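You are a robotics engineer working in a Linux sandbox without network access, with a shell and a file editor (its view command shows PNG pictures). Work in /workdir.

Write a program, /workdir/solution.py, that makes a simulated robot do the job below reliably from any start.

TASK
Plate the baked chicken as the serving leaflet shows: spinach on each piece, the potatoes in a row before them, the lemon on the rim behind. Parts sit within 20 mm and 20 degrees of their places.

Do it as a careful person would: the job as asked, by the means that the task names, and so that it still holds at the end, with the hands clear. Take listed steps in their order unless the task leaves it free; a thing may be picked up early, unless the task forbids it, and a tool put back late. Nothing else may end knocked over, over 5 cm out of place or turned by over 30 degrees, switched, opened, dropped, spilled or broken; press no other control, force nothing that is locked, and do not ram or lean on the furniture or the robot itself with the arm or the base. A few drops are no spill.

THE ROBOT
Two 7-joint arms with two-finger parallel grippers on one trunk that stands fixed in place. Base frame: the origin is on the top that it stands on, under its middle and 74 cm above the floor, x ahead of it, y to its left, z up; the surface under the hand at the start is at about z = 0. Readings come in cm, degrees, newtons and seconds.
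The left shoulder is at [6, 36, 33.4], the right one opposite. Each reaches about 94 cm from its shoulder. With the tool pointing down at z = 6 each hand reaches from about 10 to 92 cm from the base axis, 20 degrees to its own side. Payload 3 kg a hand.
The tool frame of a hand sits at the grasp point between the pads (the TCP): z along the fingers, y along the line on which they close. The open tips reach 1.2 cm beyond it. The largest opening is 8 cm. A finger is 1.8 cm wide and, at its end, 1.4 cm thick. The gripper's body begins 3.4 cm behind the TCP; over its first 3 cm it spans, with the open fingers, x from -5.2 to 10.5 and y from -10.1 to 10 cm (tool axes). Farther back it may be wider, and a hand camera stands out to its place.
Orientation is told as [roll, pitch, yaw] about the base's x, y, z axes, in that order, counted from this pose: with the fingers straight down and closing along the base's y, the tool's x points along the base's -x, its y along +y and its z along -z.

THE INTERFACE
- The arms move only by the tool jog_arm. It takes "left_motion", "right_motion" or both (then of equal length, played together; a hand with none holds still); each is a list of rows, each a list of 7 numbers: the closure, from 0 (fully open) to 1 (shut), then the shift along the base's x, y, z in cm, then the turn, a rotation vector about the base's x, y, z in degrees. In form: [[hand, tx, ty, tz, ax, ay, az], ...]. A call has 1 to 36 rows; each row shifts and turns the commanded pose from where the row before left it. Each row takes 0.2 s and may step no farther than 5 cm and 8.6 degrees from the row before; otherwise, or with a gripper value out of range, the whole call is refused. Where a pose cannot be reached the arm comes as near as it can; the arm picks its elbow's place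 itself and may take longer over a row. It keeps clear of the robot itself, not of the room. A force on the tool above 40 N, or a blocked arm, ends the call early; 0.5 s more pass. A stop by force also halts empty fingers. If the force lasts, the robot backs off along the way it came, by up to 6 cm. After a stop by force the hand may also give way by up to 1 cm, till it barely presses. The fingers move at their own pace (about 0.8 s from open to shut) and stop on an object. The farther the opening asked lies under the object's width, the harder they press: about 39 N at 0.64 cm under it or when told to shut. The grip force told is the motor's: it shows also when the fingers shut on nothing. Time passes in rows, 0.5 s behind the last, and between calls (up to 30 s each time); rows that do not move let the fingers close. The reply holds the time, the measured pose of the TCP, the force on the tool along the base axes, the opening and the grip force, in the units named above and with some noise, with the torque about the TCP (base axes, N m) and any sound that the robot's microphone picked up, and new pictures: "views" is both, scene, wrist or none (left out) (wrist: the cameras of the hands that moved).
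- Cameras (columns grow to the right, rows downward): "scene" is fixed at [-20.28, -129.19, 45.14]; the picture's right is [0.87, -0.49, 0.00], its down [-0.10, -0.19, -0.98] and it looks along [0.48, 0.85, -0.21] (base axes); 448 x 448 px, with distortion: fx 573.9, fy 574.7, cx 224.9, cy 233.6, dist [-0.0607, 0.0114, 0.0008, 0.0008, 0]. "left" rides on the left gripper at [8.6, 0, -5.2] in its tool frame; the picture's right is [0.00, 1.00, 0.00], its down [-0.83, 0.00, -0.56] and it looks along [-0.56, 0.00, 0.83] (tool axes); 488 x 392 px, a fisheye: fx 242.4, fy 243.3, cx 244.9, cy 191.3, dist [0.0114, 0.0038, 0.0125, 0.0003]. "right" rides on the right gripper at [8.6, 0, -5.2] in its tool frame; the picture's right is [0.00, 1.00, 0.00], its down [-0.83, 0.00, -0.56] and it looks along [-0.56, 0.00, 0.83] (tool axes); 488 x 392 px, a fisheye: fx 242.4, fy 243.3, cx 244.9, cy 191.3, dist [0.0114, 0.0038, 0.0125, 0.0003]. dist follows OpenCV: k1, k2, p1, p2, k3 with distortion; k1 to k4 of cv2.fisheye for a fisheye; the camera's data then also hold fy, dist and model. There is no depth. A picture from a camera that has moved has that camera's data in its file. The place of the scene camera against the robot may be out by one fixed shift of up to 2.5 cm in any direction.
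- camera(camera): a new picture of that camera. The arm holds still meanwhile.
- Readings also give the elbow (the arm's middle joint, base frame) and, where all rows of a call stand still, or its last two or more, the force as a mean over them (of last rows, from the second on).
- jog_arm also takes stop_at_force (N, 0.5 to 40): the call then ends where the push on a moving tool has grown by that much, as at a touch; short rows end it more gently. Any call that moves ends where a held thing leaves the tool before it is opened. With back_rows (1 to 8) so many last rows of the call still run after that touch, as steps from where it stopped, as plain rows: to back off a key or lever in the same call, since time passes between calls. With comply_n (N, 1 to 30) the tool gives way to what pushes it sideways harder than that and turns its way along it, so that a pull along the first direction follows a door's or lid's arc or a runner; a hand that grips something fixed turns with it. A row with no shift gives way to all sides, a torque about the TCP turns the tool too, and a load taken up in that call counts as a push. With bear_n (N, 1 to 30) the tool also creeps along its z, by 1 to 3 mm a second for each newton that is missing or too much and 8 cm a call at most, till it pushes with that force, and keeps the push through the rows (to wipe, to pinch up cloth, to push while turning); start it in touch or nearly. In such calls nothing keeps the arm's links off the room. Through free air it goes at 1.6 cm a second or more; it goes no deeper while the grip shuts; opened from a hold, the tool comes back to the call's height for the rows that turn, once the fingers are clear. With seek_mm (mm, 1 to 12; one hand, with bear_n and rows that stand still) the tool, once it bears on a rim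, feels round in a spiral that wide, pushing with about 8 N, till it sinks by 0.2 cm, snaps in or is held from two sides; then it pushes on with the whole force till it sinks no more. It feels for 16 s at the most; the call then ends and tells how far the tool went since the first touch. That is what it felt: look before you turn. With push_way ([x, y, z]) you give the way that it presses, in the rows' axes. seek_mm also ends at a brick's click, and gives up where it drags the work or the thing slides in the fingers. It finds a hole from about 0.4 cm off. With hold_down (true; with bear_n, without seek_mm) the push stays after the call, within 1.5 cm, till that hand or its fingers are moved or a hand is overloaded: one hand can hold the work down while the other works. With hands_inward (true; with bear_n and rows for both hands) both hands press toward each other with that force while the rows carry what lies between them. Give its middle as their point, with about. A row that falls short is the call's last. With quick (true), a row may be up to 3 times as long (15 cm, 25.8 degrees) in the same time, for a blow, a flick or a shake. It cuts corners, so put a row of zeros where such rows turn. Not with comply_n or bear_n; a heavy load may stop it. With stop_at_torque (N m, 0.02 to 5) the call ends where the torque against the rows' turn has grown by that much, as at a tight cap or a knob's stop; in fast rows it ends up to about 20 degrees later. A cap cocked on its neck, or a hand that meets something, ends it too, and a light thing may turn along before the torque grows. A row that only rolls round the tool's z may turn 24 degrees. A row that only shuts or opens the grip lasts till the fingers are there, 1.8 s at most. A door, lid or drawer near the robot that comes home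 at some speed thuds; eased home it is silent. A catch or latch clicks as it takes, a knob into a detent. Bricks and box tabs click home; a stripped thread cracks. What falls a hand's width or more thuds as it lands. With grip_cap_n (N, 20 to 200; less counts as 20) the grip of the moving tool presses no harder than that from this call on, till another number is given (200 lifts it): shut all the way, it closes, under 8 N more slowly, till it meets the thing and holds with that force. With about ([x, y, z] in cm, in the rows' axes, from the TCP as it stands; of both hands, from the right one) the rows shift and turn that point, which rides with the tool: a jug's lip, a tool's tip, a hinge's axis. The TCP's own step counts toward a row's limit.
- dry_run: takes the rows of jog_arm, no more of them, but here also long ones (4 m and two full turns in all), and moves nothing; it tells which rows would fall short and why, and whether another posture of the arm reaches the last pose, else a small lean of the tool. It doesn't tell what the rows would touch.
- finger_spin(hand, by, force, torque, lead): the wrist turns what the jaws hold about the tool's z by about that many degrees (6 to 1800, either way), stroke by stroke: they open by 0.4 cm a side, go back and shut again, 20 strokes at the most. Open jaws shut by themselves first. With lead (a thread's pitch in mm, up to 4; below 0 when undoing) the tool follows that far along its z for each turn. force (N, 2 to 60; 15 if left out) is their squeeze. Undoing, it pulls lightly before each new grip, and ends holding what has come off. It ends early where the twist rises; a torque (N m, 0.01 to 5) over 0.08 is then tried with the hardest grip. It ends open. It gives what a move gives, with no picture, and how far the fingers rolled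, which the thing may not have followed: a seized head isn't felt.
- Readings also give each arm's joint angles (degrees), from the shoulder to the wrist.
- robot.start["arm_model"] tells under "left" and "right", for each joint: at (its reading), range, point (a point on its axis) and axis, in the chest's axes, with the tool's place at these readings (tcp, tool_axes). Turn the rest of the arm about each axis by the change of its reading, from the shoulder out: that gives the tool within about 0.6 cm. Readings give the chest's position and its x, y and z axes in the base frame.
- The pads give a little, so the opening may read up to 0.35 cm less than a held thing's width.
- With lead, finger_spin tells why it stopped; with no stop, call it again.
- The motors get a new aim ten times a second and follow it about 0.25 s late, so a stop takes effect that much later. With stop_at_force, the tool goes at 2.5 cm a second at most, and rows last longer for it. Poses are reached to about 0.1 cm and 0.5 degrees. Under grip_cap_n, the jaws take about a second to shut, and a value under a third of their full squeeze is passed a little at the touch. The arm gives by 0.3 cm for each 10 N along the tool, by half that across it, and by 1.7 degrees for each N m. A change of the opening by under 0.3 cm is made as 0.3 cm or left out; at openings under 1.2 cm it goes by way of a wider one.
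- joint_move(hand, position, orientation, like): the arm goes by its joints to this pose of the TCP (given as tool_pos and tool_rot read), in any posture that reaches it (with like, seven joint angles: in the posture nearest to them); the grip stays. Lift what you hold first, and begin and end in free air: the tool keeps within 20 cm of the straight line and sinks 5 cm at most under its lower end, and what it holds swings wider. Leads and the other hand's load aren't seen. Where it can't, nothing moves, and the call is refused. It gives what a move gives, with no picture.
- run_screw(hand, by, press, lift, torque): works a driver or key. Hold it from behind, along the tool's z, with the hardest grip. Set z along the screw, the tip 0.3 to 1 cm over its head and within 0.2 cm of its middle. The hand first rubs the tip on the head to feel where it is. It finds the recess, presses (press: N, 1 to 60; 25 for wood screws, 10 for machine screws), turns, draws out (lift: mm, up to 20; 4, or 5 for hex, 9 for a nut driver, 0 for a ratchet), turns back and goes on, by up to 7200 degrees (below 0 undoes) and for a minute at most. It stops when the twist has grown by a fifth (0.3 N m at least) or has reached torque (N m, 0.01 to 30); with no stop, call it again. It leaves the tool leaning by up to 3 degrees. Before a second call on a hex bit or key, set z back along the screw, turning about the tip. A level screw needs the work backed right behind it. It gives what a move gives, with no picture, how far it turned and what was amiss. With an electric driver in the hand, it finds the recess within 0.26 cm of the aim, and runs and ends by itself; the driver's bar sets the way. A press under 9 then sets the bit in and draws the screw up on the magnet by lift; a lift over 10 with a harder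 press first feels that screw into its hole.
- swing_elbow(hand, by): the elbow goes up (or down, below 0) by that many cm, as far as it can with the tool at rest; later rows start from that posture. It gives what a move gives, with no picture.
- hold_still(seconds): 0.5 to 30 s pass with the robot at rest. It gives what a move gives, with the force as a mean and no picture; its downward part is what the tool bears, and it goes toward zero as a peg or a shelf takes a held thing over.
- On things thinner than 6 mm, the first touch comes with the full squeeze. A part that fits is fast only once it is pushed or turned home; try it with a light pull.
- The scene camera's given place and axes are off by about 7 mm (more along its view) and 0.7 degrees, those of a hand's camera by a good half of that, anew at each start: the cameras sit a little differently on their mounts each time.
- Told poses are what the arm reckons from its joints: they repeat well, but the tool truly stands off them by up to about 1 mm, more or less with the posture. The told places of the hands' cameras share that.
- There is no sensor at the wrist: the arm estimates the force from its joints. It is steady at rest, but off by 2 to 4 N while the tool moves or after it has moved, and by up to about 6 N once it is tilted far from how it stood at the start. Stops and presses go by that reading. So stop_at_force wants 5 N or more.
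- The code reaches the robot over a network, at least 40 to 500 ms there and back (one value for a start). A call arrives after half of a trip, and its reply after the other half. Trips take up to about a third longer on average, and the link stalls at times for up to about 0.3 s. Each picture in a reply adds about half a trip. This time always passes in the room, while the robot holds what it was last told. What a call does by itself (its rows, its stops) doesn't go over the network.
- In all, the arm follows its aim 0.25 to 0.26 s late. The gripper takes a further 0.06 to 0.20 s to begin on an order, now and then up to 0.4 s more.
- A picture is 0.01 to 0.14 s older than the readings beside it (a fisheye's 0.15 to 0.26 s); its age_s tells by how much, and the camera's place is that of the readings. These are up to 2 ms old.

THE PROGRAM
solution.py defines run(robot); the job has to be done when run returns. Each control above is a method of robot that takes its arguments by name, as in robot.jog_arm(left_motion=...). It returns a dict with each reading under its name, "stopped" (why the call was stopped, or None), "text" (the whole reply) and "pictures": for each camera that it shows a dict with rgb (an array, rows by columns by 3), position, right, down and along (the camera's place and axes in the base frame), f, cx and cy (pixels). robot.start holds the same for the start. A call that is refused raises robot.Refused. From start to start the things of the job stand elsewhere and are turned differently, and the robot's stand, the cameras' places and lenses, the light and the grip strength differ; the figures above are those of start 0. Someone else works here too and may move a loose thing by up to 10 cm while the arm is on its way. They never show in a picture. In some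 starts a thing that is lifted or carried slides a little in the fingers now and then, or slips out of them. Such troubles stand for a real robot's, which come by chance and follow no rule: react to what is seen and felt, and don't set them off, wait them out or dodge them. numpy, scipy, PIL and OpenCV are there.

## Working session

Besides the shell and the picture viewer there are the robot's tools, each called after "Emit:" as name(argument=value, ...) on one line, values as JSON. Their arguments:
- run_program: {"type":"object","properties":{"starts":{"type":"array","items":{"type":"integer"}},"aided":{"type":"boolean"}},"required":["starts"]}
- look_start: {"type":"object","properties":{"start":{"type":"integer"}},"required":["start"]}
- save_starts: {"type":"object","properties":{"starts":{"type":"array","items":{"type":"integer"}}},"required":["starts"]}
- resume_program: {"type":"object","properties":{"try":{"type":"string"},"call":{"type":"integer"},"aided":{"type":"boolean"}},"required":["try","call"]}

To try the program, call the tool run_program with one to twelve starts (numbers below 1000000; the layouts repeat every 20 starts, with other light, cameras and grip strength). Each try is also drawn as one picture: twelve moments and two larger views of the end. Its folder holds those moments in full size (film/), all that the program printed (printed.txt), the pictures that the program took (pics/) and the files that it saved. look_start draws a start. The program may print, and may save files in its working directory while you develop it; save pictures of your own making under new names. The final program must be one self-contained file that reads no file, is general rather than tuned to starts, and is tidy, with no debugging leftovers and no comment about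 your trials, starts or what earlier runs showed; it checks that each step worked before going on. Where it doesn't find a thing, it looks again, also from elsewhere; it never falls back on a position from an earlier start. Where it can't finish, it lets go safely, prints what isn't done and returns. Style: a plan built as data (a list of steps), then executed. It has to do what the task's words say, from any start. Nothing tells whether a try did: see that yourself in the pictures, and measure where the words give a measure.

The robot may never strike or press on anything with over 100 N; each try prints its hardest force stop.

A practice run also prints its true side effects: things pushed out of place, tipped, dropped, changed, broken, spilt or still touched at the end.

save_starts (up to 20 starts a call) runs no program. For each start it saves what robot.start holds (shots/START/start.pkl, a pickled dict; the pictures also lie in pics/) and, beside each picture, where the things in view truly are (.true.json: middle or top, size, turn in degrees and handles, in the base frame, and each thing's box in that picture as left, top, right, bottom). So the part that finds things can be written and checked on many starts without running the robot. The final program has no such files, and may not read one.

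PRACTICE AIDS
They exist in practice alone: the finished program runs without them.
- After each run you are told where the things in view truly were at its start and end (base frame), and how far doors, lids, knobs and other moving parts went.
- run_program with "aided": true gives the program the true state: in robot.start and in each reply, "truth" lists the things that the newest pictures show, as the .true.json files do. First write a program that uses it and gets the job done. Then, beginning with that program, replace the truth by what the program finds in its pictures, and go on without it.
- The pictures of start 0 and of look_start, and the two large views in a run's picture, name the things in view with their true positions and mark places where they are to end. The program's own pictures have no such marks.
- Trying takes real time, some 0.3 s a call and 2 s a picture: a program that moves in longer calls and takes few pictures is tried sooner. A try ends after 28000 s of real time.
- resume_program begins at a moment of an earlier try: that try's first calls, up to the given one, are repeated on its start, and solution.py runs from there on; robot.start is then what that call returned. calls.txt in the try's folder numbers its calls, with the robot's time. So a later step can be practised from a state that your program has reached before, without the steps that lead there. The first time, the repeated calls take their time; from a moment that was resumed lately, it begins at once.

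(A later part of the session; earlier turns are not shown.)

```bash
cd /workdir && cat src/4_job.py
```

```text
# ------------------------------------------------------------------ moving the hands

TOUCH = 7.0  # the push in newtons that ends a careful move
EASY_POSTURE = [0, 0, 0, 120, 0, 60, 0]  # elbow up, and no joint near its end


class Hands:
    """Moves the hands through poses and works the fingers."""

    def __init__(self, robot):
        self.robot = robot
        self.readings = robot.start
        self.asked = dict.fromkeys(SHOULDERS, WIDE_OPEN)
        self.strength = {}

    def pose(self, hand):
        return unwound(hand, np.r_[self.readings[hand + '_tool_pos'], self.readings[hand + '_tool_rot']])

    def opening(self, hand):
        return self.readings[hand + '_opening']

    def twist(self, hand):
        """How far the upper arm has wound away from the easy posture."""
        return abs(self.readings[hand + '_joint angles'][2])

    def squeeze(self, hand):
        """The grip force, as a share of the most that this hand has."""
        return self.readings[hand + '_grip_force'] / self.strength[hand]

    def row(self, hand, shift=(0, 0, 0), turn=(0, 0, 0)):
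        return [float(value) for value in (np.clip(1 - self.asked[hand] / WIDE_OPEN, 0, 1), *shift, *turn)]

    def rows(self, hand, poses, step, turn):
        path = [self.pose(hand)]
        path += between(path + list(poses), step, turn)
        turns = Rotation.from_euler('xyz', [pose[3:] for pose in path], degrees=True)
        return [self.row(hand, (b - a)[:3], (turns[k + 1] * turns[k].inv()).as_rotvec(degrees=True))
                for k, (a, b) in enumerate(zip(path, path[1:]))]

    def jog(self, hand, rows, **options):
        """Plays rows; False if the robot stopped them early."""
        for first in range(0, len(rows), 36):
            self.readings = self.robot.jog_arm(**{hand + '_motion': rows[first:first + 36]}, **options)
            if self.readings['stopped']:
                LOG('stop', self.readings['stopped'][:70], self.pose(hand).round(1))  #D
                return False
        return True

    def move(self, hand, poses, step=4.0, turn=8.0, **options):
        """Goes through the poses; False if the hand did not get to the last."""
        if not self.jog(hand, self.rows(hand, poses, step, turn) + [self.row(hand)], **options):
            return False
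        miss = self.pose(hand) - poses[-1]
        if not (length(miss[:3]) < 0.8 and length(miss[3:]) < 4): LOG('miss', miss.round(1))  #D
        return length(miss[:3]) < 0.8 and length(miss[3:]) < 4

    def untwist(self, hand, pose):
        """Takes up the easy posture at a pose in free air."""
        try:
            self.readings = self.robot.joint_move(hand=hand, position=pose[:3].tolist(), orientation=pose[3:].tolist(),
                                                  like=EASY_POSTURE)
        except self.robot.Refused as reason:
            print('The %s arm keeps its posture:' % hand, reason)

    def can_pass(self, hand, poses):
        rows = self.rows(hand, poses, 100, 60)
        if len(rows) > 36:
            return False
        try:
            reply = self.robot.dry_run(**{hand + '_motion': rows})
        except self.robot.Refused:
            return False
        if 'every row is in reach' not in reply['text']: LOG('dry', reply['text'][:150])  #D
        return 'every row is in reach' in reply['text']

    def set_opening(self, hand, opening, rows=3, **options):
        self.asked[hand] = opening
        self.jog(hand, [self.row(hand)] * rows, **options)

    def try_strength(self, hand):
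        """Shuts the empty fingers to learn their full force."""
        self.set_opening(hand, 0.0, 6)
        self.strength[hand] = max(self.readings[hand + '_grip_force'], 10.0)
        LOG('fmax', self.strength[hand])  #D
        self.asked[hand] = WIDE_OPEN

    def holds(self, hand, kind):
        return self.squeeze(hand) > 0.04 and abs(self.opening(hand) - kind.grip_width) < 1.2

    def pinch(self, hand, kind, width, tries, **options):
        """Closes until the pads press with about a quarter of their force, always from just outside
        the piece so that they meet it softly. False if nothing is there."""
        opening = width - 0.17 - 0.007 * self.strength[hand]
        for _ in range(tries):
            self.set_opening(hand, opening + 0.65, **options)
            self.set_opening(hand, opening, **options)
            if self.squeeze(hand) > 0.7: LOG('jump')  #D
            LOG('pinch %s %.2f %.2f/%.1f %.2f' % (kind.name, self.asked[hand], self.opening(hand), self.readings[hand + '_grip_force'], self.squeeze(hand)))  #D
            if 0.13 < self.squeeze(hand) < 0.7:
                break
            opening -= 0.18 if self.squeeze(hand) > 0.03 else 0.3
        return self.holds(hand, kind)


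# ------------------------------------------------------------------ doing the job

HIGH_VIEW, WIDE_VIEW, CLOSE_VIEW = 35.0, 30.0, 22.0  # heights of the camera
OTHER_ANGLES = ((0, 0), (-3, 4), (3, -4), (-4, -3), (2, 5))
CALIBRATION_VIEWS = (((0, 0), 30, 0), ((2, 4), 27, 80), ((3, 0), 19, 160), ((0, 0), 17, 70), ((-3, -4), 20, 0))
SEARCH = ((32, 0), (34, 28), (34, -28), (34, 14), (34, -14), (36, 46), (36, -46), (20, 14), (20, -14),
          (44, 14), (44, -14), (44, 36), (44, -36), (22, 46), (22, -46))
WELL_PLACED, PLACED = (1.3, 12), (1.8, 18)  # in cm and degrees
ATTEMPTS = 8  # for one step in one round
ROUNDS = 3


class CannotGoOn(Exception):
    pass


class Job:
    """Works through the plan, looking before and after every move."""

    def __init__(self, robot):
        self.robot = robot
        self.hands = Hands(robot)
        self.scene = Scene()
        self.planner = Planner(self.scene)
        self.cameras = dict.fromkeys(SHOULDERS, Camera())
        self.active = None    # the hand that is over the table
        self.in_hand = None   # the move whose piece is in that hand
        self.laid = set()     # the steps whose pieces have been put down

    # -- getting about

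    @staticmethod
    def rest_pose(hand):
        return np.array([36.0, 50 * SIDES[hand], 50, 0, 0, 0])

    def begin(self):
        """Takes both hands up over the leaflet and out to the sides."""
        for hand in SHOULDERS:
            pose = self.hands.pose(hand)
            self.hands.move(hand, [np.r_[pose[:2], max(pose[2], 38), pose[3:]], self.rest_pose(hand)])
            self.hands.try_strength(hand)

    def travel(self, hand, goal):
        """Takes an empty hand to a pose, after the other has made way."""
        if self.active not in (None, hand):
            self.park()
        start = self.hands.pose(hand)
        way = self.planner.route(hand, start, goal, hand_shape(max(self.hands.asked[hand], self.hands.opening(hand))), 0.6)
        if way is None:
            LOG('noroute', start.round(0), goal.round(0))  #D
            return False
        self.active = hand
        return self.hands.move(hand, way)

    def park(self):
        if self.active is not None:
            hand = self.active
            if not self.travel(hand, self.rest_pose(hand)):
                pose = self.hands.pose(hand)
                self.hands.move(hand, [raised_to(pose, max(pose[2], 14)), self.rest_pose(hand)])
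            if self.hands.twist(hand) > 25 and length(self.hands.pose(hand)[:3] - self.rest_pose(hand)[:3]) < 5:
                LOG('untwist', self.hands.readings[hand + '_joint angles'])  #D
                self.hands.untwist(hand, self.rest_pose(hand))
            self.active = None

    # -- looking

    def picture(self, hand):
        reply = self.robot.camera(camera=hand)
        KEEP(self, hand, reply)  #D
        pose, opening = self.hands.pose(hand), self.hands.opening(hand)
        finger = np.vstack([FINGER, KNUCKLE]) + [0, opening / 2, 0]
        hidden = [finger, finger * [1, -1, 1]] + ([self.in_hand.load()] if self.in_hand else [])
        return Picture(reply['pictures'][hand], self.cameras[hand], [placed(points, pose) for points in hidden])

    def picture_over(self, hand, xy, height, yaw=0.0):
        """A picture from above a point, or None if the hand can't get there."""
        self.hands.asked[hand] = WIDE_OPEN
        if self.hands.twist(hand) > 75:
            self.park()
        for pose in itertools.islice(self.planner.viewpoints(hand, np.asarray(xy, float), height, yaw), 4):
            if self.travel(hand, pose):
                self.hands.jog(hand, [self.hands.row(hand)] * 2)
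                return self.picture(hand)
        return None

    def look(self, xy, height, hints=()):
        """Brings the scene up to date round a point."""
        hand = self.active if self.active and xy[1] * SIDES[self.active] > -14 else hands_near(xy)[0]
        picture = self.picture_over(hand, xy, height)
        if picture is not None:
            observe_dishes(self.scene, picture)
            observe_food(self.scene, picture, hints)
            SEEN(self)  #D

    def find_plate(self):
        """Finds the plate roughly, from a height at which the hand clears everything."""
        for xy in SEARCH:
            hand = hands_near(np.subtract(xy, (0, 1)))[0]
            picture = self.picture_over(hand, xy, HIGH_VIEW)
            plate = picture and found_dish(picture, PLATE, 0.25)
            if plate:
                self.scene.dishes[PLATE] = plate
                self.cameras[hand] = replace(self.cameras[hand], gains=tuple(white_gains([picture], plate.xy)))
                return hand
        raise CannotGoOn('the plate was not found')

    def find_leaflet(self, hand):
        """Finds the leaflet that leans behind the plate; gives the picture that showed it."""
        for shift in OTHER_ANGLES:
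            picture = self.picture_over(hand, self.scene.plate.xy + shift + [12, 0], HIGH_VIEW - 2)
            self.scene.leaflet = picture and found_dish(picture, LEAFLET)
            if self.scene.leaflet:
                return picture
        raise CannotGoOn('the leaflet was not found')

    def calibrate(self, hand):
        """Finds how the camera sits on a hand, from the plate's rim seen from several sides;
        begins again if the plate did not stay in one place."""
        for _ in range(ROUNDS):
            side, xy = -SIDES[hand], self.scene.plate.xy
            pictures = [self.picture_over(hand, xy + [x, y * side], height, yaw * side)
                        for (x, y), height, yaw in CALIBRATION_VIEWS]
            pictures = [picture for picture in pictures if picture]
            if len(pictures) > 1:
                camera, xy = calibrated(pictures, xy)
                LOG('cal', np.round(camera.mount, 2), FEAT['cost'])  #D
                pictures = [picture.through(camera) for picture in pictures]
                if all(dish_in_place(picture, PLATE, Spot(xy, 0.0)) for picture in pictures):
                    self.cameras[hand] = camera
                    self.scene.dishes[PLATE] = Spot(xy, plate_heading(pictures[0], xy))
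                    return
            self.find_plate()
        raise CannotGoOn('the plate could not be measured')

    def find_dishes(self):
        """Looks over the table until the plate, the pan and the tray are all known."""
        for xy in (*SEARCH[1:], SEARCH[0]):
            if self.scene.missing():
                self.look(xy, HIGH_VIEW - 2)
        if self.scene.missing():
            raise CannotGoOn('the %s was not found' % self.scene.missing()[0].name)

    def survey(self):
        hand = self.find_plate()
        picture = self.find_leaflet(hand)
        self.calibrate(hand)
        self.scene.leaflet = found_dish(picture.through(self.cameras[hand]), LEAFLET) or self.scene.leaflet
        self.calibrate(OTHER[hand])
        self.find_dishes()

    def inspect_plate(self, xy):
        """Looks at the plate, from other angles too while a piece that was put down does not show."""
        for shift in OTHER_ANGLES[:3]:
            unseen = [step for step in self.laid if not self.scene.served(step, *PLACED)]
            self.look((self.scene.plate.xy + xy) / 2 + shift, CLOSE_VIEW + 3, [self.scene.aim(step) for step in unseen])
            self.find_dishes()
            if all(sum(food.kind is kind and self.scene.on_plate(food) for food in self.scene.foods)
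                   >= sum(step.kind is kind for step in self.laid) for kind in KINDS):
                break
        self.laid = {step for step in self.laid if self.scene.served(step, *PLACED)}

    def loose(self, step):
        """The pieces that a step may use: strays on the plate first, else all that aren't served."""
        served = [self.scene.served(other, *PLACED) for other in PLAN if other is not step]
        pieces = [food for food in self.scene.foods if food.kind is step.kind and food not in served]
        return [food for food in pieces if self.scene.on_plate(food)] or pieces

    def search(self, step):
        """Looks all over the table until a piece for the step turns up."""
        for xy in (*(spot.xy for spot in self.scene.dishes.values()), *SEARCH[3:]):
            if self.loose(step):
                break
            self.look(xy, WIDE_VIEW - 3)
            self.find_dishes()
        return self.loose(step)

    # -- handling

    def can_make(self, move):
        hold, taken = move.hold, move.hold.pose(move.food)
        if self.active != hold.hand:
            self.park()
        way = self.planner.route(hold.hand, self.hands.pose(hold.hand), withdrawn(taken, HOVER), hand_shape(hold.opening), 0.6)
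        onward = move.slide_route() if move.stations else self.planner.carry_route(move, taken) + [hold.pose(move.goal)]
        return bool(way) and self.hands.can_pass(hold.hand, way + [taken] + onward)

    def feasible(self, moves):
        """The first of these moves that the arm can really make, if need be from its rest; or None."""
        for move in itertools.islice(moves, 30):
            if self.can_make(move):
                return move
            if self.active:
                self.park()
                if self.can_make(move):
                    return move
        return None

    def reach_for(self, move):
        """Brings the fingers round the piece. Gives the move as last seen, or None."""
        hand = move.hold.hand
        self.hands.asked[hand] = move.hold.opening
        if not self.travel(hand, withdrawn(move.hold.pose(move.food), HOVER)):
            return None
        self.hands.jog(hand, [self.hands.row(hand)] * 2)
        seen = confirmed(self.scene, self.picture(hand), move.food)
        if seen is None:
            LOG('gone')  #D
            return None
        LOG('seen', (seen.xy - move.food.xy).round(2), seen.yaw - move.food.yaw)  #D
        self.scene.exchange(move.food, seen)
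        move = replace(move, food=seen)
        taken = move.hold.pose(seen)
        by_touch = move.hold.way == 'pinch' and seen.kind is LEMON
        if not (self.hands.move(hand, [withdrawn(taken, HOVER - 1.5)], 1.5)
                and self.hands.move(hand, [withdrawn(taken, 0.8)], 0.45, stop_at_force=TOUCH)
                and self.hands.move(hand, [withdrawn(taken, -0.25 * by_touch)], 0.15, stop_at_force=TOUCH)):
            if self.hands.pose(hand)[2] > taken[2] + 0.6:
                return None
        return move

    def grip(self, move):
        """Takes hold. The slippery wedge is only held by its foot, so the fingertips bear on the floor;
        closing farther would only drive a finger up its face."""
        hand, kind = move.hold.hand, move.food.kind
        if kind is not LEMON:
            return self.hands.pinch(hand, kind, move.hold.width(kind), 3)
        self.hands.set_opening(hand, move.hold.opening, bear_n=5)
        return self.hands.pinch(hand, kind, kind.grip_width, 1, bear_n=5)

    def slide(self, move):
        hand, way = move.hold.hand, move.slide_route()[1:]
        if move.hold.way == 'press':
            push = dict(bear_n=7 if move.food.kind is CHICKEN else 4, push_way=[0, 0, -1])
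            self.hands.set_opening(hand, 0.0, **push)
            level = self.hands.pose(hand)[2] - move.food.z
            LOG('press z %.2f' % (level + move.food.z - way[0][2]), self.hands.readings[hand + '_contact_force'])  #D
            way = [np.r_[pose[:2], level + station.z, pose[3:]] for pose, station in zip(way, (*move.stations, move.goal))]
            self.hands.move(hand, way, 0.3, 4, **push)
        elif move.hold.way == 'cage':
            self.hands.set_opening(hand, 1.7 - 0.8 * (move.hold.height - 2.1))
            self.hands.move(hand, way, 0.6, 6, stop_at_force=2 * TOUCH)
        elif self.grip(move):
            self.hands.move(hand, [pose + [0, 0, 0.1, 0, 0, 0] for pose in way], 0.6, 6, stop_at_force=2 * TOUCH)

    def hover(self, move):
        """Takes the held piece to a little over its goal; False if it does not get there."""
        hand, kind = move.hold.hand, move.food.kind
        way = self.planner.carry_route(move, self.hands.pose(hand))
        return (way is not None and self.hands.move(hand, way[:1], 0.6) and self.hands.holds(hand, kind)
                and self.hands.move(hand, way[1:], 2.5, 7) and self.hands.holds(hand, kind))

    def goal_as_seen(self, move):
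        """The goal of a held piece after a last look at what it is to lie on; None if that has been moved."""
        picture, under = self.picture(move.hold.hand), self.scene.under(move.goal)
        if self.scene.on_plate(move.goal) and dish_in_place(picture, PLATE, self.scene.plate) is None:
            return None
        if under is None:
            return move.goal
        seen = confirmed(self.scene, picture, under)
        LOG('under', seen and (seen.xy - under.xy).round(2), '%.2f %.2f' % (ALL[-1][1].score, ALL[-1][1].shown))  #D
        return seen and replace(move.goal, xy=seen.xy)

    def set_down(self, end):
        """Lowers the held piece to a pose of the hand, or until it touches."""
        hand = self.in_hand.hold.hand
        if self.hands.move(hand, [withdrawn(end, 1.2)], 0.5, stop_at_force=TOUCH):
            self.hands.move(hand, [end + [0, 0, 0.08, 0, 0, 0]], 0.2, stop_at_force=TOUCH)
        LOG('put %.2f/%.2f' % (self.hands.opening(hand), self.hands.squeeze(hand)))  #D

    def carry(self, move):
        """Takes a piece to its goal, or back if that has been moved. True if it was set down at the goal."""
        hand = move.hold.hand
        if not self.grip(move):
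            return False
        self.in_hand = move
        if not self.hover(move):
            LOG('lost', self.hands.opening(hand), self.hands.squeeze(hand))  #D
            return False
        goal = self.goal_as_seen(move)
        if goal is None:
            LOG('back')  #D
        if goal is not None or self.hover(replace(move, goal=move.food)):
            self.set_down(move.hold.pose(goal or move.food))
            self.in_hand = None
        return goal is not None

    def let_go(self, hand, opening):
        """Sets down what is still held, opens the fingers a little and draws them back out."""
        move, pose = self.in_hand, self.hands.pose(hand)
        if move and self.hands.holds(hand, move.food.kind):
            self.set_down(np.r_[pose[:2], min(pose[2], self.scene.floor(pose) + move.hold.height), pose[3:]])
        self.in_hand = None
        if self.hands.asked[hand] < opening:
            self.hands.set_opening(hand, opening)
        pose = self.hands.pose(hand)
        if pose[2] < 12:
            self.hands.move(hand, [raised_to(pose, pose[2] + 2.5)], 0.6)
            self.hands.move(hand, [raised_to(pose, max(pose[2] + 4, 9.5))], 2.5)

    def perform(self, planned, step):
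        """Makes a move, then looks at what came of it."""
        LOG(step and step.name, planned.hold.hand, planned.hold.way, 'slide' * bool(planned.stations), planned.hold.pose(planned.food).round(1), planned.hold.pose(planned.goal).round(1), planned.hold.opening)  #D
        hand, move = planned.hold.hand, self.reach_for(planned)
        arrived = move is not None
        if arrived and move.stations:
            self.slide(move)
        elif arrived:
            arrived = self.carry(move)
        left_at = self.hands.pose(hand)[:2]
        self.let_go(hand, planned.hold.release(planned.food.kind))
        self.scene.exchange((move or planned).food, None)
        if arrived and step and not move.stations:
            self.laid.add(step)
        else:
            self.look(left_at, WIDE_VIEW - 3, [move.goal] if arrived else [])
            self.find_dishes()
        if move and self.scene.on_plate(move.goal) and not move.stations:
            self.inspect_plate(move.goal.xy)

    def serve(self, step):
        """Brings a piece to the place of a step and sees that it lies there."""
        stuck = 0
        for attempt in range(ATTEMPTS):
            tolerance = WELL_PLACED if attempt < 3 and not stuck else PLACED
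            if self.scene.served(step, *tolerance) or not self.ready(step) or stuck > 2:
                return
            pieces = self.search(step)
            if not pieces:
                return
            middle = np.mean([food.xy for food in pieces if length(food.xy - pieces[0].xy) < 12], 0)
            self.look(middle + OTHER_ANGLES[stuck], CLOSE_VIEW)
            self.find_dishes()
            pieces, place = self.loose(step), self.scene.aim(step)
            if not pieces or self.scene.served(step, *tolerance):
                continue
            move = self.feasible(self.planner.moves(pieces, place))
            if move:
                self.perform(move, step)
                continue
            LOG('noplan', step.name)  #D
            stuck += 1
            move = stuck > 1 and self.feasible(self.planner.clearances(pieces, place))
            if move:
                self.laid = {other for other in self.laid if self.scene.served(other, *PLACED) is not move.food}
                self.perform(move, None)
                stuck = 0

    def undone(self):
        return [step for step in PLAN if self.scene.plate is None or not self.scene.served(step, *PLACED)]

    def ready(self, step):
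        return not any(other.name in step.needs for other in self.undone())

    def work(self):
        self.begin()
        self.survey()
        for _ in range(ROUNDS):
            for step in self.undone():
                self.serve(step)
            self.inspect_plate(self.scene.plate.xy + [5, 0])
            if not self.undone():
                break

    def finish(self):
        """Leaves nothing in the fingers and both hands clear of the table."""
        if self.active is not None:
            self.let_go(self.active, self.in_hand.hold.release(self.in_hand.food.kind) if self.in_hand else 0.0)
            self.park()


def run(robot):
    job = Job(robot)
    GUARD(job)  #D
    try:
        job.work()
    except (CannotGoOn, robot.Refused) as reason:
        print('Stopped early:', reason)
    job.finish()
    undone = [step.name for step in job.undone()]
    print('Not done: ' + ', '.join(undone) if undone else 'The dish is plated.')
    FINISH(job)  #D
```

```bash
cd /workdir && cat src/2_vision.py
```

```text
# ------------------------------------------------------------------ pictures

FIELD_OF_VIEW = 62.0  # degrees off the camera's axis that the lens shows
PALM_ROW = 333        # the palm hides the rows from here on


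@dataclass(frozen=True)
class Camera:
    """How a camera truly sits (shift and turn in its own axes), and the gains that make white white."""
    mount: tuple = (0.0,) * 6
    gains: tuple = (1.0,) * 3


class Picture:
    """A picture from a hand camera. What the hand or its load hides is NaN."""

    def __init__(self, data, camera, hidden):
        self.data, self.hidden = data, hidden
        self.position, self.axes = self.mounted(camera.mount)
        rows, columns = np.indices(data['rgb'].shape[:2])
        blind = np.uint8((np.hypot(columns - data['cx'], rows - data['cy']) > data['f'] * math.radians(FIELD_OF_VIEW))
                         | (rows >= PALM_ROW))
        for points in hidden:
            cv2.fillConvexPoly(blind, cv2.convexHull(np.int32(self.pixels(points))), 1)
        self.rgb = np.float32(np.minimum(data['rgb'] * np.array(camera.gains) / 255, min(camera.gains)))
        self.rgb[cv2.dilate(blind, np.ones((9, 9))) > 0] = np.nan

    def through(self, camera):
        """The same picture, read with another idea of its camera."""
        return Picture(self.data, camera, self.hidden)

    def mounted(self, mount):
        """The camera's position and axes if it sits like this."""
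        told = np.array([self.data[axis] for axis in ('right', 'down', 'along')], float)
        turn = Rotation.from_rotvec(mount[3:], degrees=True).as_matrix()
        return self.data['position'] + np.dot(mount[:3], told), turn @ told

    def pixels(self, points):
        x, y, z = np.moveaxis((points - self.position) @ self.axes.T, -1, 0)
        aside = np.hypot(x, y) + 1e-9
        angle = np.arctan2(aside, z)
        scale = angle * np.polyval([*self.data['dist'][::-1], 1], np.minimum(angle, 1.4) ** 2) / aside
        return np.stack([self.data['cx'] + self.data['f'] * scale * x,
                         self.data['cy'] + self.data['fy'] * scale * y], -1)

    def colours(self, points):
        """The colours at a grid of points in the room."""
        return cv2.remap(self.rgb, np.float32(self.pixels(points)), None, cv2.INTER_LINEAR, borderValue=(np.nan,) * 3)

    def flattened(self, points, z):
        """Where the lines of sight through points cross a height."""
        eye = self.position
        return eye[:2] + (points[..., :2] - eye[:2]) * (z - eye[2]) / (points[..., 2:] - eye[2])

    def slant(self, xy):
        """How far a place is from straight under the camera, for each cm of the camera's height."""
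        return length(xy - self.position[:2]) / self.position[2]


def grid(middle, half, step):
    """A square of points round a middle; x grows with the rows and y with the columns."""
    steps = step * np.arange(-round(half / step), round(half / step) + 1)
    return np.stack(np.meshgrid(steps, steps, indexing='ij'), -1) + middle


def blurred(image, cells):
    return cv2.GaussianBlur(image, (0, 0), cells)


def hue_and_saturation(rgb):
    red, green, blue = np.moveaxis(rgb, -1, 0)
    most, least = np.maximum(np.maximum(red, green), blue), np.minimum(np.minimum(red, green), blue)
    return np.degrees(np.arctan2(math.sqrt(3) * (green - blue), 2 * red - green - blue)), (most - least) / (most + 0.03)


# ------------------------------------------------------------------ matching outlines

@dataclass(frozen=True, eq=False)
class Looks:
    """What a thing looks like."""
    body: np.ndarray
    level: float         # the height of its outline over its underside
    hues: tuple          # where its colour fades in and out; empty for white and steel
    depths: tuple        # how far in from its outline that colour is tested
    turns: range         # the ways it may lie
    sure: float          # the score from which it counts as found
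    grain: float = 0.0   # how rough its surface looks at least

    @property
    def span(self):
        return 1.25 * length(self.body[:, :2]).max() + 1.0


def rim(half, corner, height):
    return at_height(outline(Vessel('', half, corner, height, 0, 0, 0), 120)[0], height)


EDGE_RADIUS, EDGE_HEIGHT = 13.27, 2.2  # of the plate, as it shows
LEAFLET_FOOT = np.array([[LEAFLET_LEAN * z, y, z] for y in (-LEAFLET_HALF_WIDTH, LEAFLET_HALF_WIDTH) for z in (0, 3)])
LOOKS = {
    CHICKEN: Looks(BODIES[CHICKEN], 1.3, (18, 24, 34, 41), (0.4, 0.9, 1.5), range(0, 360, 10), 0.98, 0.8),
    SPINACH: Looks(BODIES[SPINACH], 0.85, (45, 54, 100, 120), (0.4, 0.9, 1.4), range(1), 1.0),
    POTATO: Looks(BODIES[POTATO], 1.25, (24, 31, 44, 70), (0.4, 0.8, 1.2), range(0, 90, 30), 1.12),
    LEMON: Looks(BODIES[LEMON], 0.6, (35, 42, 60, 70), (0.3, 0.6), range(0, 360, 15), 1.2),
    PLATE: Looks(rim((EDGE_RADIUS,) * 2, EDGE_RADIUS, EDGE_HEIGHT), EDGE_HEIGHT, (), (0.4, 1.0), range(1), 0.9),
    PAN: Looks(rim(PAN.half, PAN.corner, PAN.height), PAN.height, (), (0.4,), range(0, 180, 3), 1.0),
    TRAY: Looks(rim(TRAY.half, TRAY.corner, TRAY.height), TRAY.height, (), (0.9, 1.5), range(0, 180, 3), 1.08),
    LEAFLET: Looks(LEAFLET_FOOT, 0.0, (), (0.4, 1.0), range(-20, 21, 2), 0.7),
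}
PROBES = 96   # points round an outline
BLOOM = 0.18  # how far glare may eat into an outline


class Chart:
    """A square of a picture, laid flat at one height, with its edges and colours."""

    def __init__(self, picture, middle, half, z, step):
        self.picture, self.points, self.z, self.step = picture, grid(middle, half, step), z, step
        rgb = blurred(picture.colours(at_height(self.points, z)), 0.8)
        red, green, blue = np.moveaxis(np.log(rgb + 0.1), -1, 0)
        gx, gy = np.gradient([green, 3 * (red - green), 1.5 * (green - blue)], step, axis=(1, 2))
        self.seen = np.isfinite(gx[0] + gy[0])
        xx, yy, xy = np.nan_to_num([(gx * gx).sum(0), (gy * gy).sum(0), (gx * gy).sum(0)])
        self.grain = blurred(xx + yy, 2.5)
        self.edges = np.dstack([xx - yy, 2 * xy]) / (self.grain + 0.1)[..., None]
        self.hue, self.saturation = hue_and_saturation(np.nan_to_num(rgb))

    def layers(self, looks):
        """The edges as doubled directions, and how well the colour suits a thing."""
        if not looks.hues:
            return np.float32(np.dstack([self.edges, np.interp(self.saturation, (0.12, 0.3), (1, 0)) * self.seen]))
        tint = np.interp(self.hue, looks.hues, (0, 1, 1, 0)) * np.interp(self.saturation, (0.08, 0.2), (0, 1))
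        return np.float32(np.dstack([self.edges, tint * np.minimum((self.grain + 1e-3) / (looks.grain + 1e-3), 1)]))

    def probes(self, looks, spot, z):
        """For a thing lying at a spot: rings of points, counted from the spot, on its outline, just
        inside, outside and farther inside it; and the doubled direction of the outline at each."""
        body = at_height(spot.world(looks.body[:, :2]), looks.body[:, 2] + z)
        hull = cv2.convexHull(np.float32(self.picture.flattened(body, self.z) - spot.xy))[:, 0]
        hull = np.vstack([hull, hull[:1]])
        way = np.r_[0, np.cumsum(length(np.diff(hull, axis=0)))]
        ring = np.stack([np.interp(np.arange(PROBES) * way[-1] / PROBES, way, part) for part in hull.T], -1)
        outward = turned(np.roll(ring, -1, 0) - np.roll(ring, 1, 0), -90)
        outward /= length(outward)[:, None]
        rings = np.array([ring - depth * outward for depth in (0, BLOOM, -0.5, *looks.depths)])
        x, y = outward.T
        return np.clip(rings, -looks.span, looks.span), np.stack([x * x - y * y, 2 * x * y], -1)

    def scores(self, looks, xy, z, yaws, stride=1):
        """How well a thing fits at each yaw and point, with the outline that it shows at xy; and these points."""
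        layers, step = self.layers(looks), self.step * stride
        if stride > 1:
            layers = np.ascontiguousarray(blurred(layers, stride / 2)[::stride, ::stride])
        most, scores = round(looks.span / step), []
        for yaw in yaws:
            rings, ways = self.probes(looks, Spot(xy, yaw), z)
            cells = np.int32(np.round(rings / step)) + most
            kernel = np.zeros((2 * most + 1, 2 * most + 1, 3), np.float32)
            np.add.at(kernel[..., :2], tuple(cells[0].T), ways)
            np.add.at(kernel[..., 2], tuple(cells[2].T), -0.35)
            np.add.at(kernel[..., 2], tuple(cells[3:].T), 0.7 / len(looks.depths))
            scores.append(cv2.matchTemplate(layers, kernel / PROBES, cv2.TM_CCORR))
        return np.array(scores), self.points[::stride, ::stride][most:-most, most:-most]

    def peaks(self, looks):
        """The spots where a thing fits best, the best first."""
        scores, points = self.scores(looks, self.picture.position[:2], self.z - looks.level, looks.turns, 2)
        best = scores.max(0)
        peaks = np.argwhere((best == cv2.dilate(best, np.ones((9, 9)))) & (best > 0.6 * looks.sure))
        return [Spot(points[row, column], looks.turns[scores[:, row, column].argmax()])
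                for row, column in sorted(peaks, key=lambda peak: -best[tuple(peak)])]


@dataclass(frozen=True, eq=False)
class Sighting(Spot):
    fit: float    # how closely the outline fits; tells one place and turn from another
    score: float  # how much of the outline and colour is there
    shown: float  # the share of the outline that is in view


def sighted(picture, looks, xy, z, yaws, reach, step=0.1):
    """A thing fitted closely to a picture, within reach of a point."""
    chart = Chart(picture, xy, looks.span + reach, z + looks.level, step)
    scores, points = chart.scores(looks, xy, z, yaws)
    turn, row, column = np.unravel_index(scores.argmax(), scores.shape)
    rings, ways = chart.probes(looks, Spot(xy, yaws[turn]), z)
    cells = tuple(np.moveaxis(np.int32(np.round((points[row, column] + rings - chart.points[0, 0]) / step)), -1, 0))
    layers, seen = chart.layers(looks)[cells], chart.seen[cells].all(0)
    edge = uniform_filter1d((layers[:2, :, :2] * ways).sum(-1), PROBES // 12, mode='wrap').max(0)
    edge, inside, outside = (values[seen].sum() / max(seen.sum(), 1)
                             for values in (np.minimum(edge, 1), layers[3:, :, 2].mean(0), layers[2, :, 2]))
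    score = edge * min(inside / 0.3, 1) + 0.5 * inside - 0.25 * outside
    FEAT.update(edge=edge, tin=inside, tout=outside)  #D
    return Sighting(points[row, column], yaws[turn], scores.max(), score, seen.mean())
FEAT = {}  #D


# ------------------------------------------------------------------ finding the dishes

# How thickly the plate's rim is printed, from 0 to 9, in steps of 5 degrees from its far side on.
PLATE_PRINT = '126787300543001111136756873767768575873448886446963224327324578654569882'


def found_dish(picture, dish, step=0.1):
    """A dish, or the leaflet, that is in full view; else None."""
    looks = LOOKS[dish]
    chart = Chart(picture, picture.position[:2], 0.6 * picture.position[2] + looks.span, looks.level, 0.16)
    for spot in chart.peaks(looks)[:2]:
        turns = spot.yaw + np.arange(-2, 2.1, 0.5) if len(looks.turns) > 1 else [0.0]
        sighting = sighted(picture, looks, spot.xy, 0.0, turns, 1.5, step)
        if sighting.score > looks.sure and sighting.shown > 0.7:
            return sighting
    return None


def plate_heading(picture, xy):
    """The way from the plate's thickest flowers to its far side, from how the print runs round its rim."""
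    angles = np.arange(360)
    ring = np.arange(8.6, 12.8, 0.1)[:, None, None] * np.stack([np.cos(np.radians(angles)), np.sin(np.radians(angles))], -1)
    rgb = picture.colours(at_height(ring + xy, np.interp(length(ring), *PLATE_PROFILE)))
    grey = np.float32(np.where(hue_and_saturation(rgb)[1] < 0.25, rgb[..., 1] + 0.02, 1))
    ink = np.sqrt(np.mean(1 - grey / cv2.morphologyEx(grey, cv2.MORPH_CLOSE, np.ones((9, 5))), 0))
    pattern = np.interp(angles, angles[::5], [int(digit) for digit in PLATE_PRINT], period=360)
    return wrapped(float(np.argmax([np.roll(pattern - pattern.mean(), angle) @ ink for angle in angles])))


def rim_points(picture, xy, reach):
    """Points where the white of the plate ends, within reach of where its rim is thought to be."""
    ring, outward = outline(PLATE, 160)
    steps = np.linspace(-reach, reach, 25)
    rgb = picture.colours(at_height(xy + ring[:, None] + steps[:, None] * outward[:, None], EDGE_HEIGHT))
    fall = -np.gradient(cv2.GaussianBlur(2 * rgb[..., 2] - rgb[..., 0], (5, 1), 0), steps, axis=1)
    seen, fall = np.isfinite(fall).all(1), np.nan_to_num(fall)
    peak = 1 + fall[:, 1:-1].argmax(1)
    before, top, after = (fall[np.arange(len(ring)), peak + k] for k in (-1, 0, 1))
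    between_steps = np.clip((after - before) / (4 * top - 2 * before - 2 * after + 1e-9), -1, 1)
    offsets = steps[peak] + (steps[1] - steps[0]) * between_steps
    return at_height(xy + ring + offsets[:, None] * outward, EDGE_HEIGHT)[seen & (top > 0.25)]


def white_gains(pictures, xy):
    """The gains that make the plate's well grey."""
    well = at_height(grid(xy, 5.0, 0.25), PLATE.floor)
    colours = np.vstack([picture.through(Camera()).colours(well).reshape(-1, 3) for picture in pictures])
    colours = colours[np.ptp(colours, axis=1) < 0.5]
    colours = colours[colours.max(1) <= max(0.94, np.percentile(colours.max(1), 10))]
    return np.median(colours.mean(1, keepdims=True) / (colours + 1e-3), 0)


def calibrated(pictures, xy):
    """The camera whose pictures agree best on one round, white plate; and the middle of that plate."""
    camera = Camera(gains=tuple(white_gains(pictures, xy)))
    values = np.r_[np.zeros(6), xy, 0.0]
    for reach in (1.5, 0.6, 0.4):
        pictures = [picture.through(camera) for picture in pictures]
        sights = [(rim_points(picture, values[6:8], reach) - picture.position) @ picture.axes.T for picture in pictures]

        def misfit(values):
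            mount, middle, bleed = values[:6], values[6:8], values[8]
            parts = [mount / [0.3, 0.3, 0.5, 0.4, 0.4, 0.4], [bleed / 0.2]]
            for picture, sight in zip(pictures, sights):
                position, axes = picture.mounted(mount)
                rays = sight @ axes
                points = position + rays * (EDGE_HEIGHT - position[2]) / rays[:, 2:]
                pixels = (length(points[:, :2] - middle) - EDGE_RADIUS) / length(sight) * picture.data['f']
                parts.append(2 * (pixels - bleed))
            return np.concatenate(parts)

        values = least_squares(misfit, values, loss='cauchy').x
        camera = replace(camera, mount=tuple(values[:6]))
    FEAT.update(bleed=values[8], cost=np.mean(np.log1p(misfit(values) ** 2)))  #D
    return camera, values[6:8]


def dish_in_place(picture, dish, spot):
    """A known dish fitted anew; the same if too little of it shows; None if it is no longer there."""
    looks = LOOKS[dish]
    sighting = sighted(picture, looks, spot.xy, 0.0, spot.yaw + np.array([0] if dish is PLATE else [-0.5, 0, 0.5]), 0.5)
    if sighting.shown > 0.4 and sighting.score < 0.65 * looks.sure:
        return None
    return sighting if sighting.shown > 0.8 and sighting.score > looks.sure else spot


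def observe_dishes(scene, picture):
    """Follows the dishes under the camera, and looks for those that are missing."""
    for dish, spot in list(scene.dishes.items()):
        if picture.slant(spot.xy) < 0.5:
            scene.dishes[dish] = dish_in_place(picture, dish, spot)
            if scene.dishes[dish] is None:
                del scene.dishes[dish]
    for dish in scene.missing():
        seen = found_dish(picture, dish)
        if seen:
            scene.dishes[dish] = Spot(seen.xy, plate_heading(picture, seen.xy)) if dish is PLATE else seen


# ------------------------------------------------------------------ finding the food

STEEP = 0.6    # the slant up to which food is looked for
DOUBT = 0.2    # by how much a piece may fall short of its score where one is expected


def lying_at(scene, picture, kind, spot, z):
    """The piece that lies where the line of sight through a spot at a height meets something to lie on."""
    for level in np.arange(5.0, 0.4, -0.25):
        food = scene.resting(kind, picture.flattened(np.r_[spot.xy, z], level), spot.yaw)
        if food.z + LOOKS[kind].level >= level:
            break
    return food


def refitted(scene, picture, food, reach, turn):
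    """A piece fitted to a picture within some reach and turn of a guess, and how it showed."""
    kind = food.kind
    turns = {SPINACH: [0], POTATO: range(-45, 45, 5)}.get(kind, range(-turn, turn + 1, 3))
    sighting = sighted(picture, LOOKS[kind], food.xy, food.z, food.yaw + np.array(turns), reach)
    return scene.resting(kind, sighting.xy, sighting.yaw), sighting


def sightings(scene, picture, chart, kind, hints):
    """The pieces of a kind that show under the camera, the surest first. One that is known or hinted
    at is taken on less evidence; a known one stays as it was if too little of its place shows."""
    looks, eye = LOOKS[kind], picture.position
    expected = [food for food in (*scene.foods, *hints) if food.kind is kind and picture.slant(food.xy) < STEEP]
    peaks = (lying_at(scene, picture, kind, spot, chart.z) for spot in chart.peaks(looks))
    fresh = (food for food in peaks if picture.slant(food.xy) < STEEP and scene.may_show(food, eye))
    guesses, found = expected + list(itertools.islice(fresh, kind.count + 2)), []
    if kind is CHICKEN:
        guesses += [replace(food, yaw=food.yaw + 180) for food in guesses[len(expected):]]
    for guess in guesses:
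        known = guess in expected
        food, sighting = refitted(scene, picture, guess, 0.8, 12)
        ALL.append((food, sighting, known, dict(FEAT), []))  #D
        if sighting.shown < 0.65:
            found += [(0.0, guess)] * (guess in scene.foods)
        elif sighting.score > looks.sure - DOUBT * known and scene.may_show(food, eye):
            found.append((sighting.fit + 0.1 * known, food))
    return [food for _, food in sorted(found, key=lambda item: -item[0])]
ALL = []  #D


def observe_food(scene, picture, hints=()):
    """Brings the food under the camera up to date."""
    chart = Chart(picture, picture.position[:2], STEEP * picture.position[2] + 7, 1.7, 0.11)
    for kind in KINDS:
        found, taken = sightings(scene, picture, chart, kind, hints), []
        scene.foods = [food for food in scene.foods if food.kind is not kind or picture.slant(food.xy) >= STEEP]
        settled = [food for food in scene.foods if KINDS.index(food.kind) < KINDS.index(kind)]
        for food in found:
            if len(taken) < kind.count and not any(food.overlaps(other) for other in settled + taken):
                taken.append(food)
        scene.foods = [food for food in scene.foods
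                       if food.kind is not kind or not any(food.overlaps(other) for other in taken)] + taken


def confirmed(scene, picture, food):
    """The piece as it is seen from close by; None if it is not where it was thought to be.
    A wide fit can stray where the hand hides a part, so a narrow one has the last word."""
    for reach, turn, doubt in ((1.5, 21, DOUBT), (0.4, 6, 0.0)):
        seen, sighting = refitted(scene, picture, food, reach, turn)
        ALL.append((seen, sighting, True, dict(FEAT), []))  #D
        near = length(seen.xy - food.xy) < 0.9 and abs(seen.yaw - food.yaw) < (46 if food.kind is POTATO else 13)
        if near and sighting.score > LOOKS[food.kind].sure - doubt:
            return seen
    return None
```

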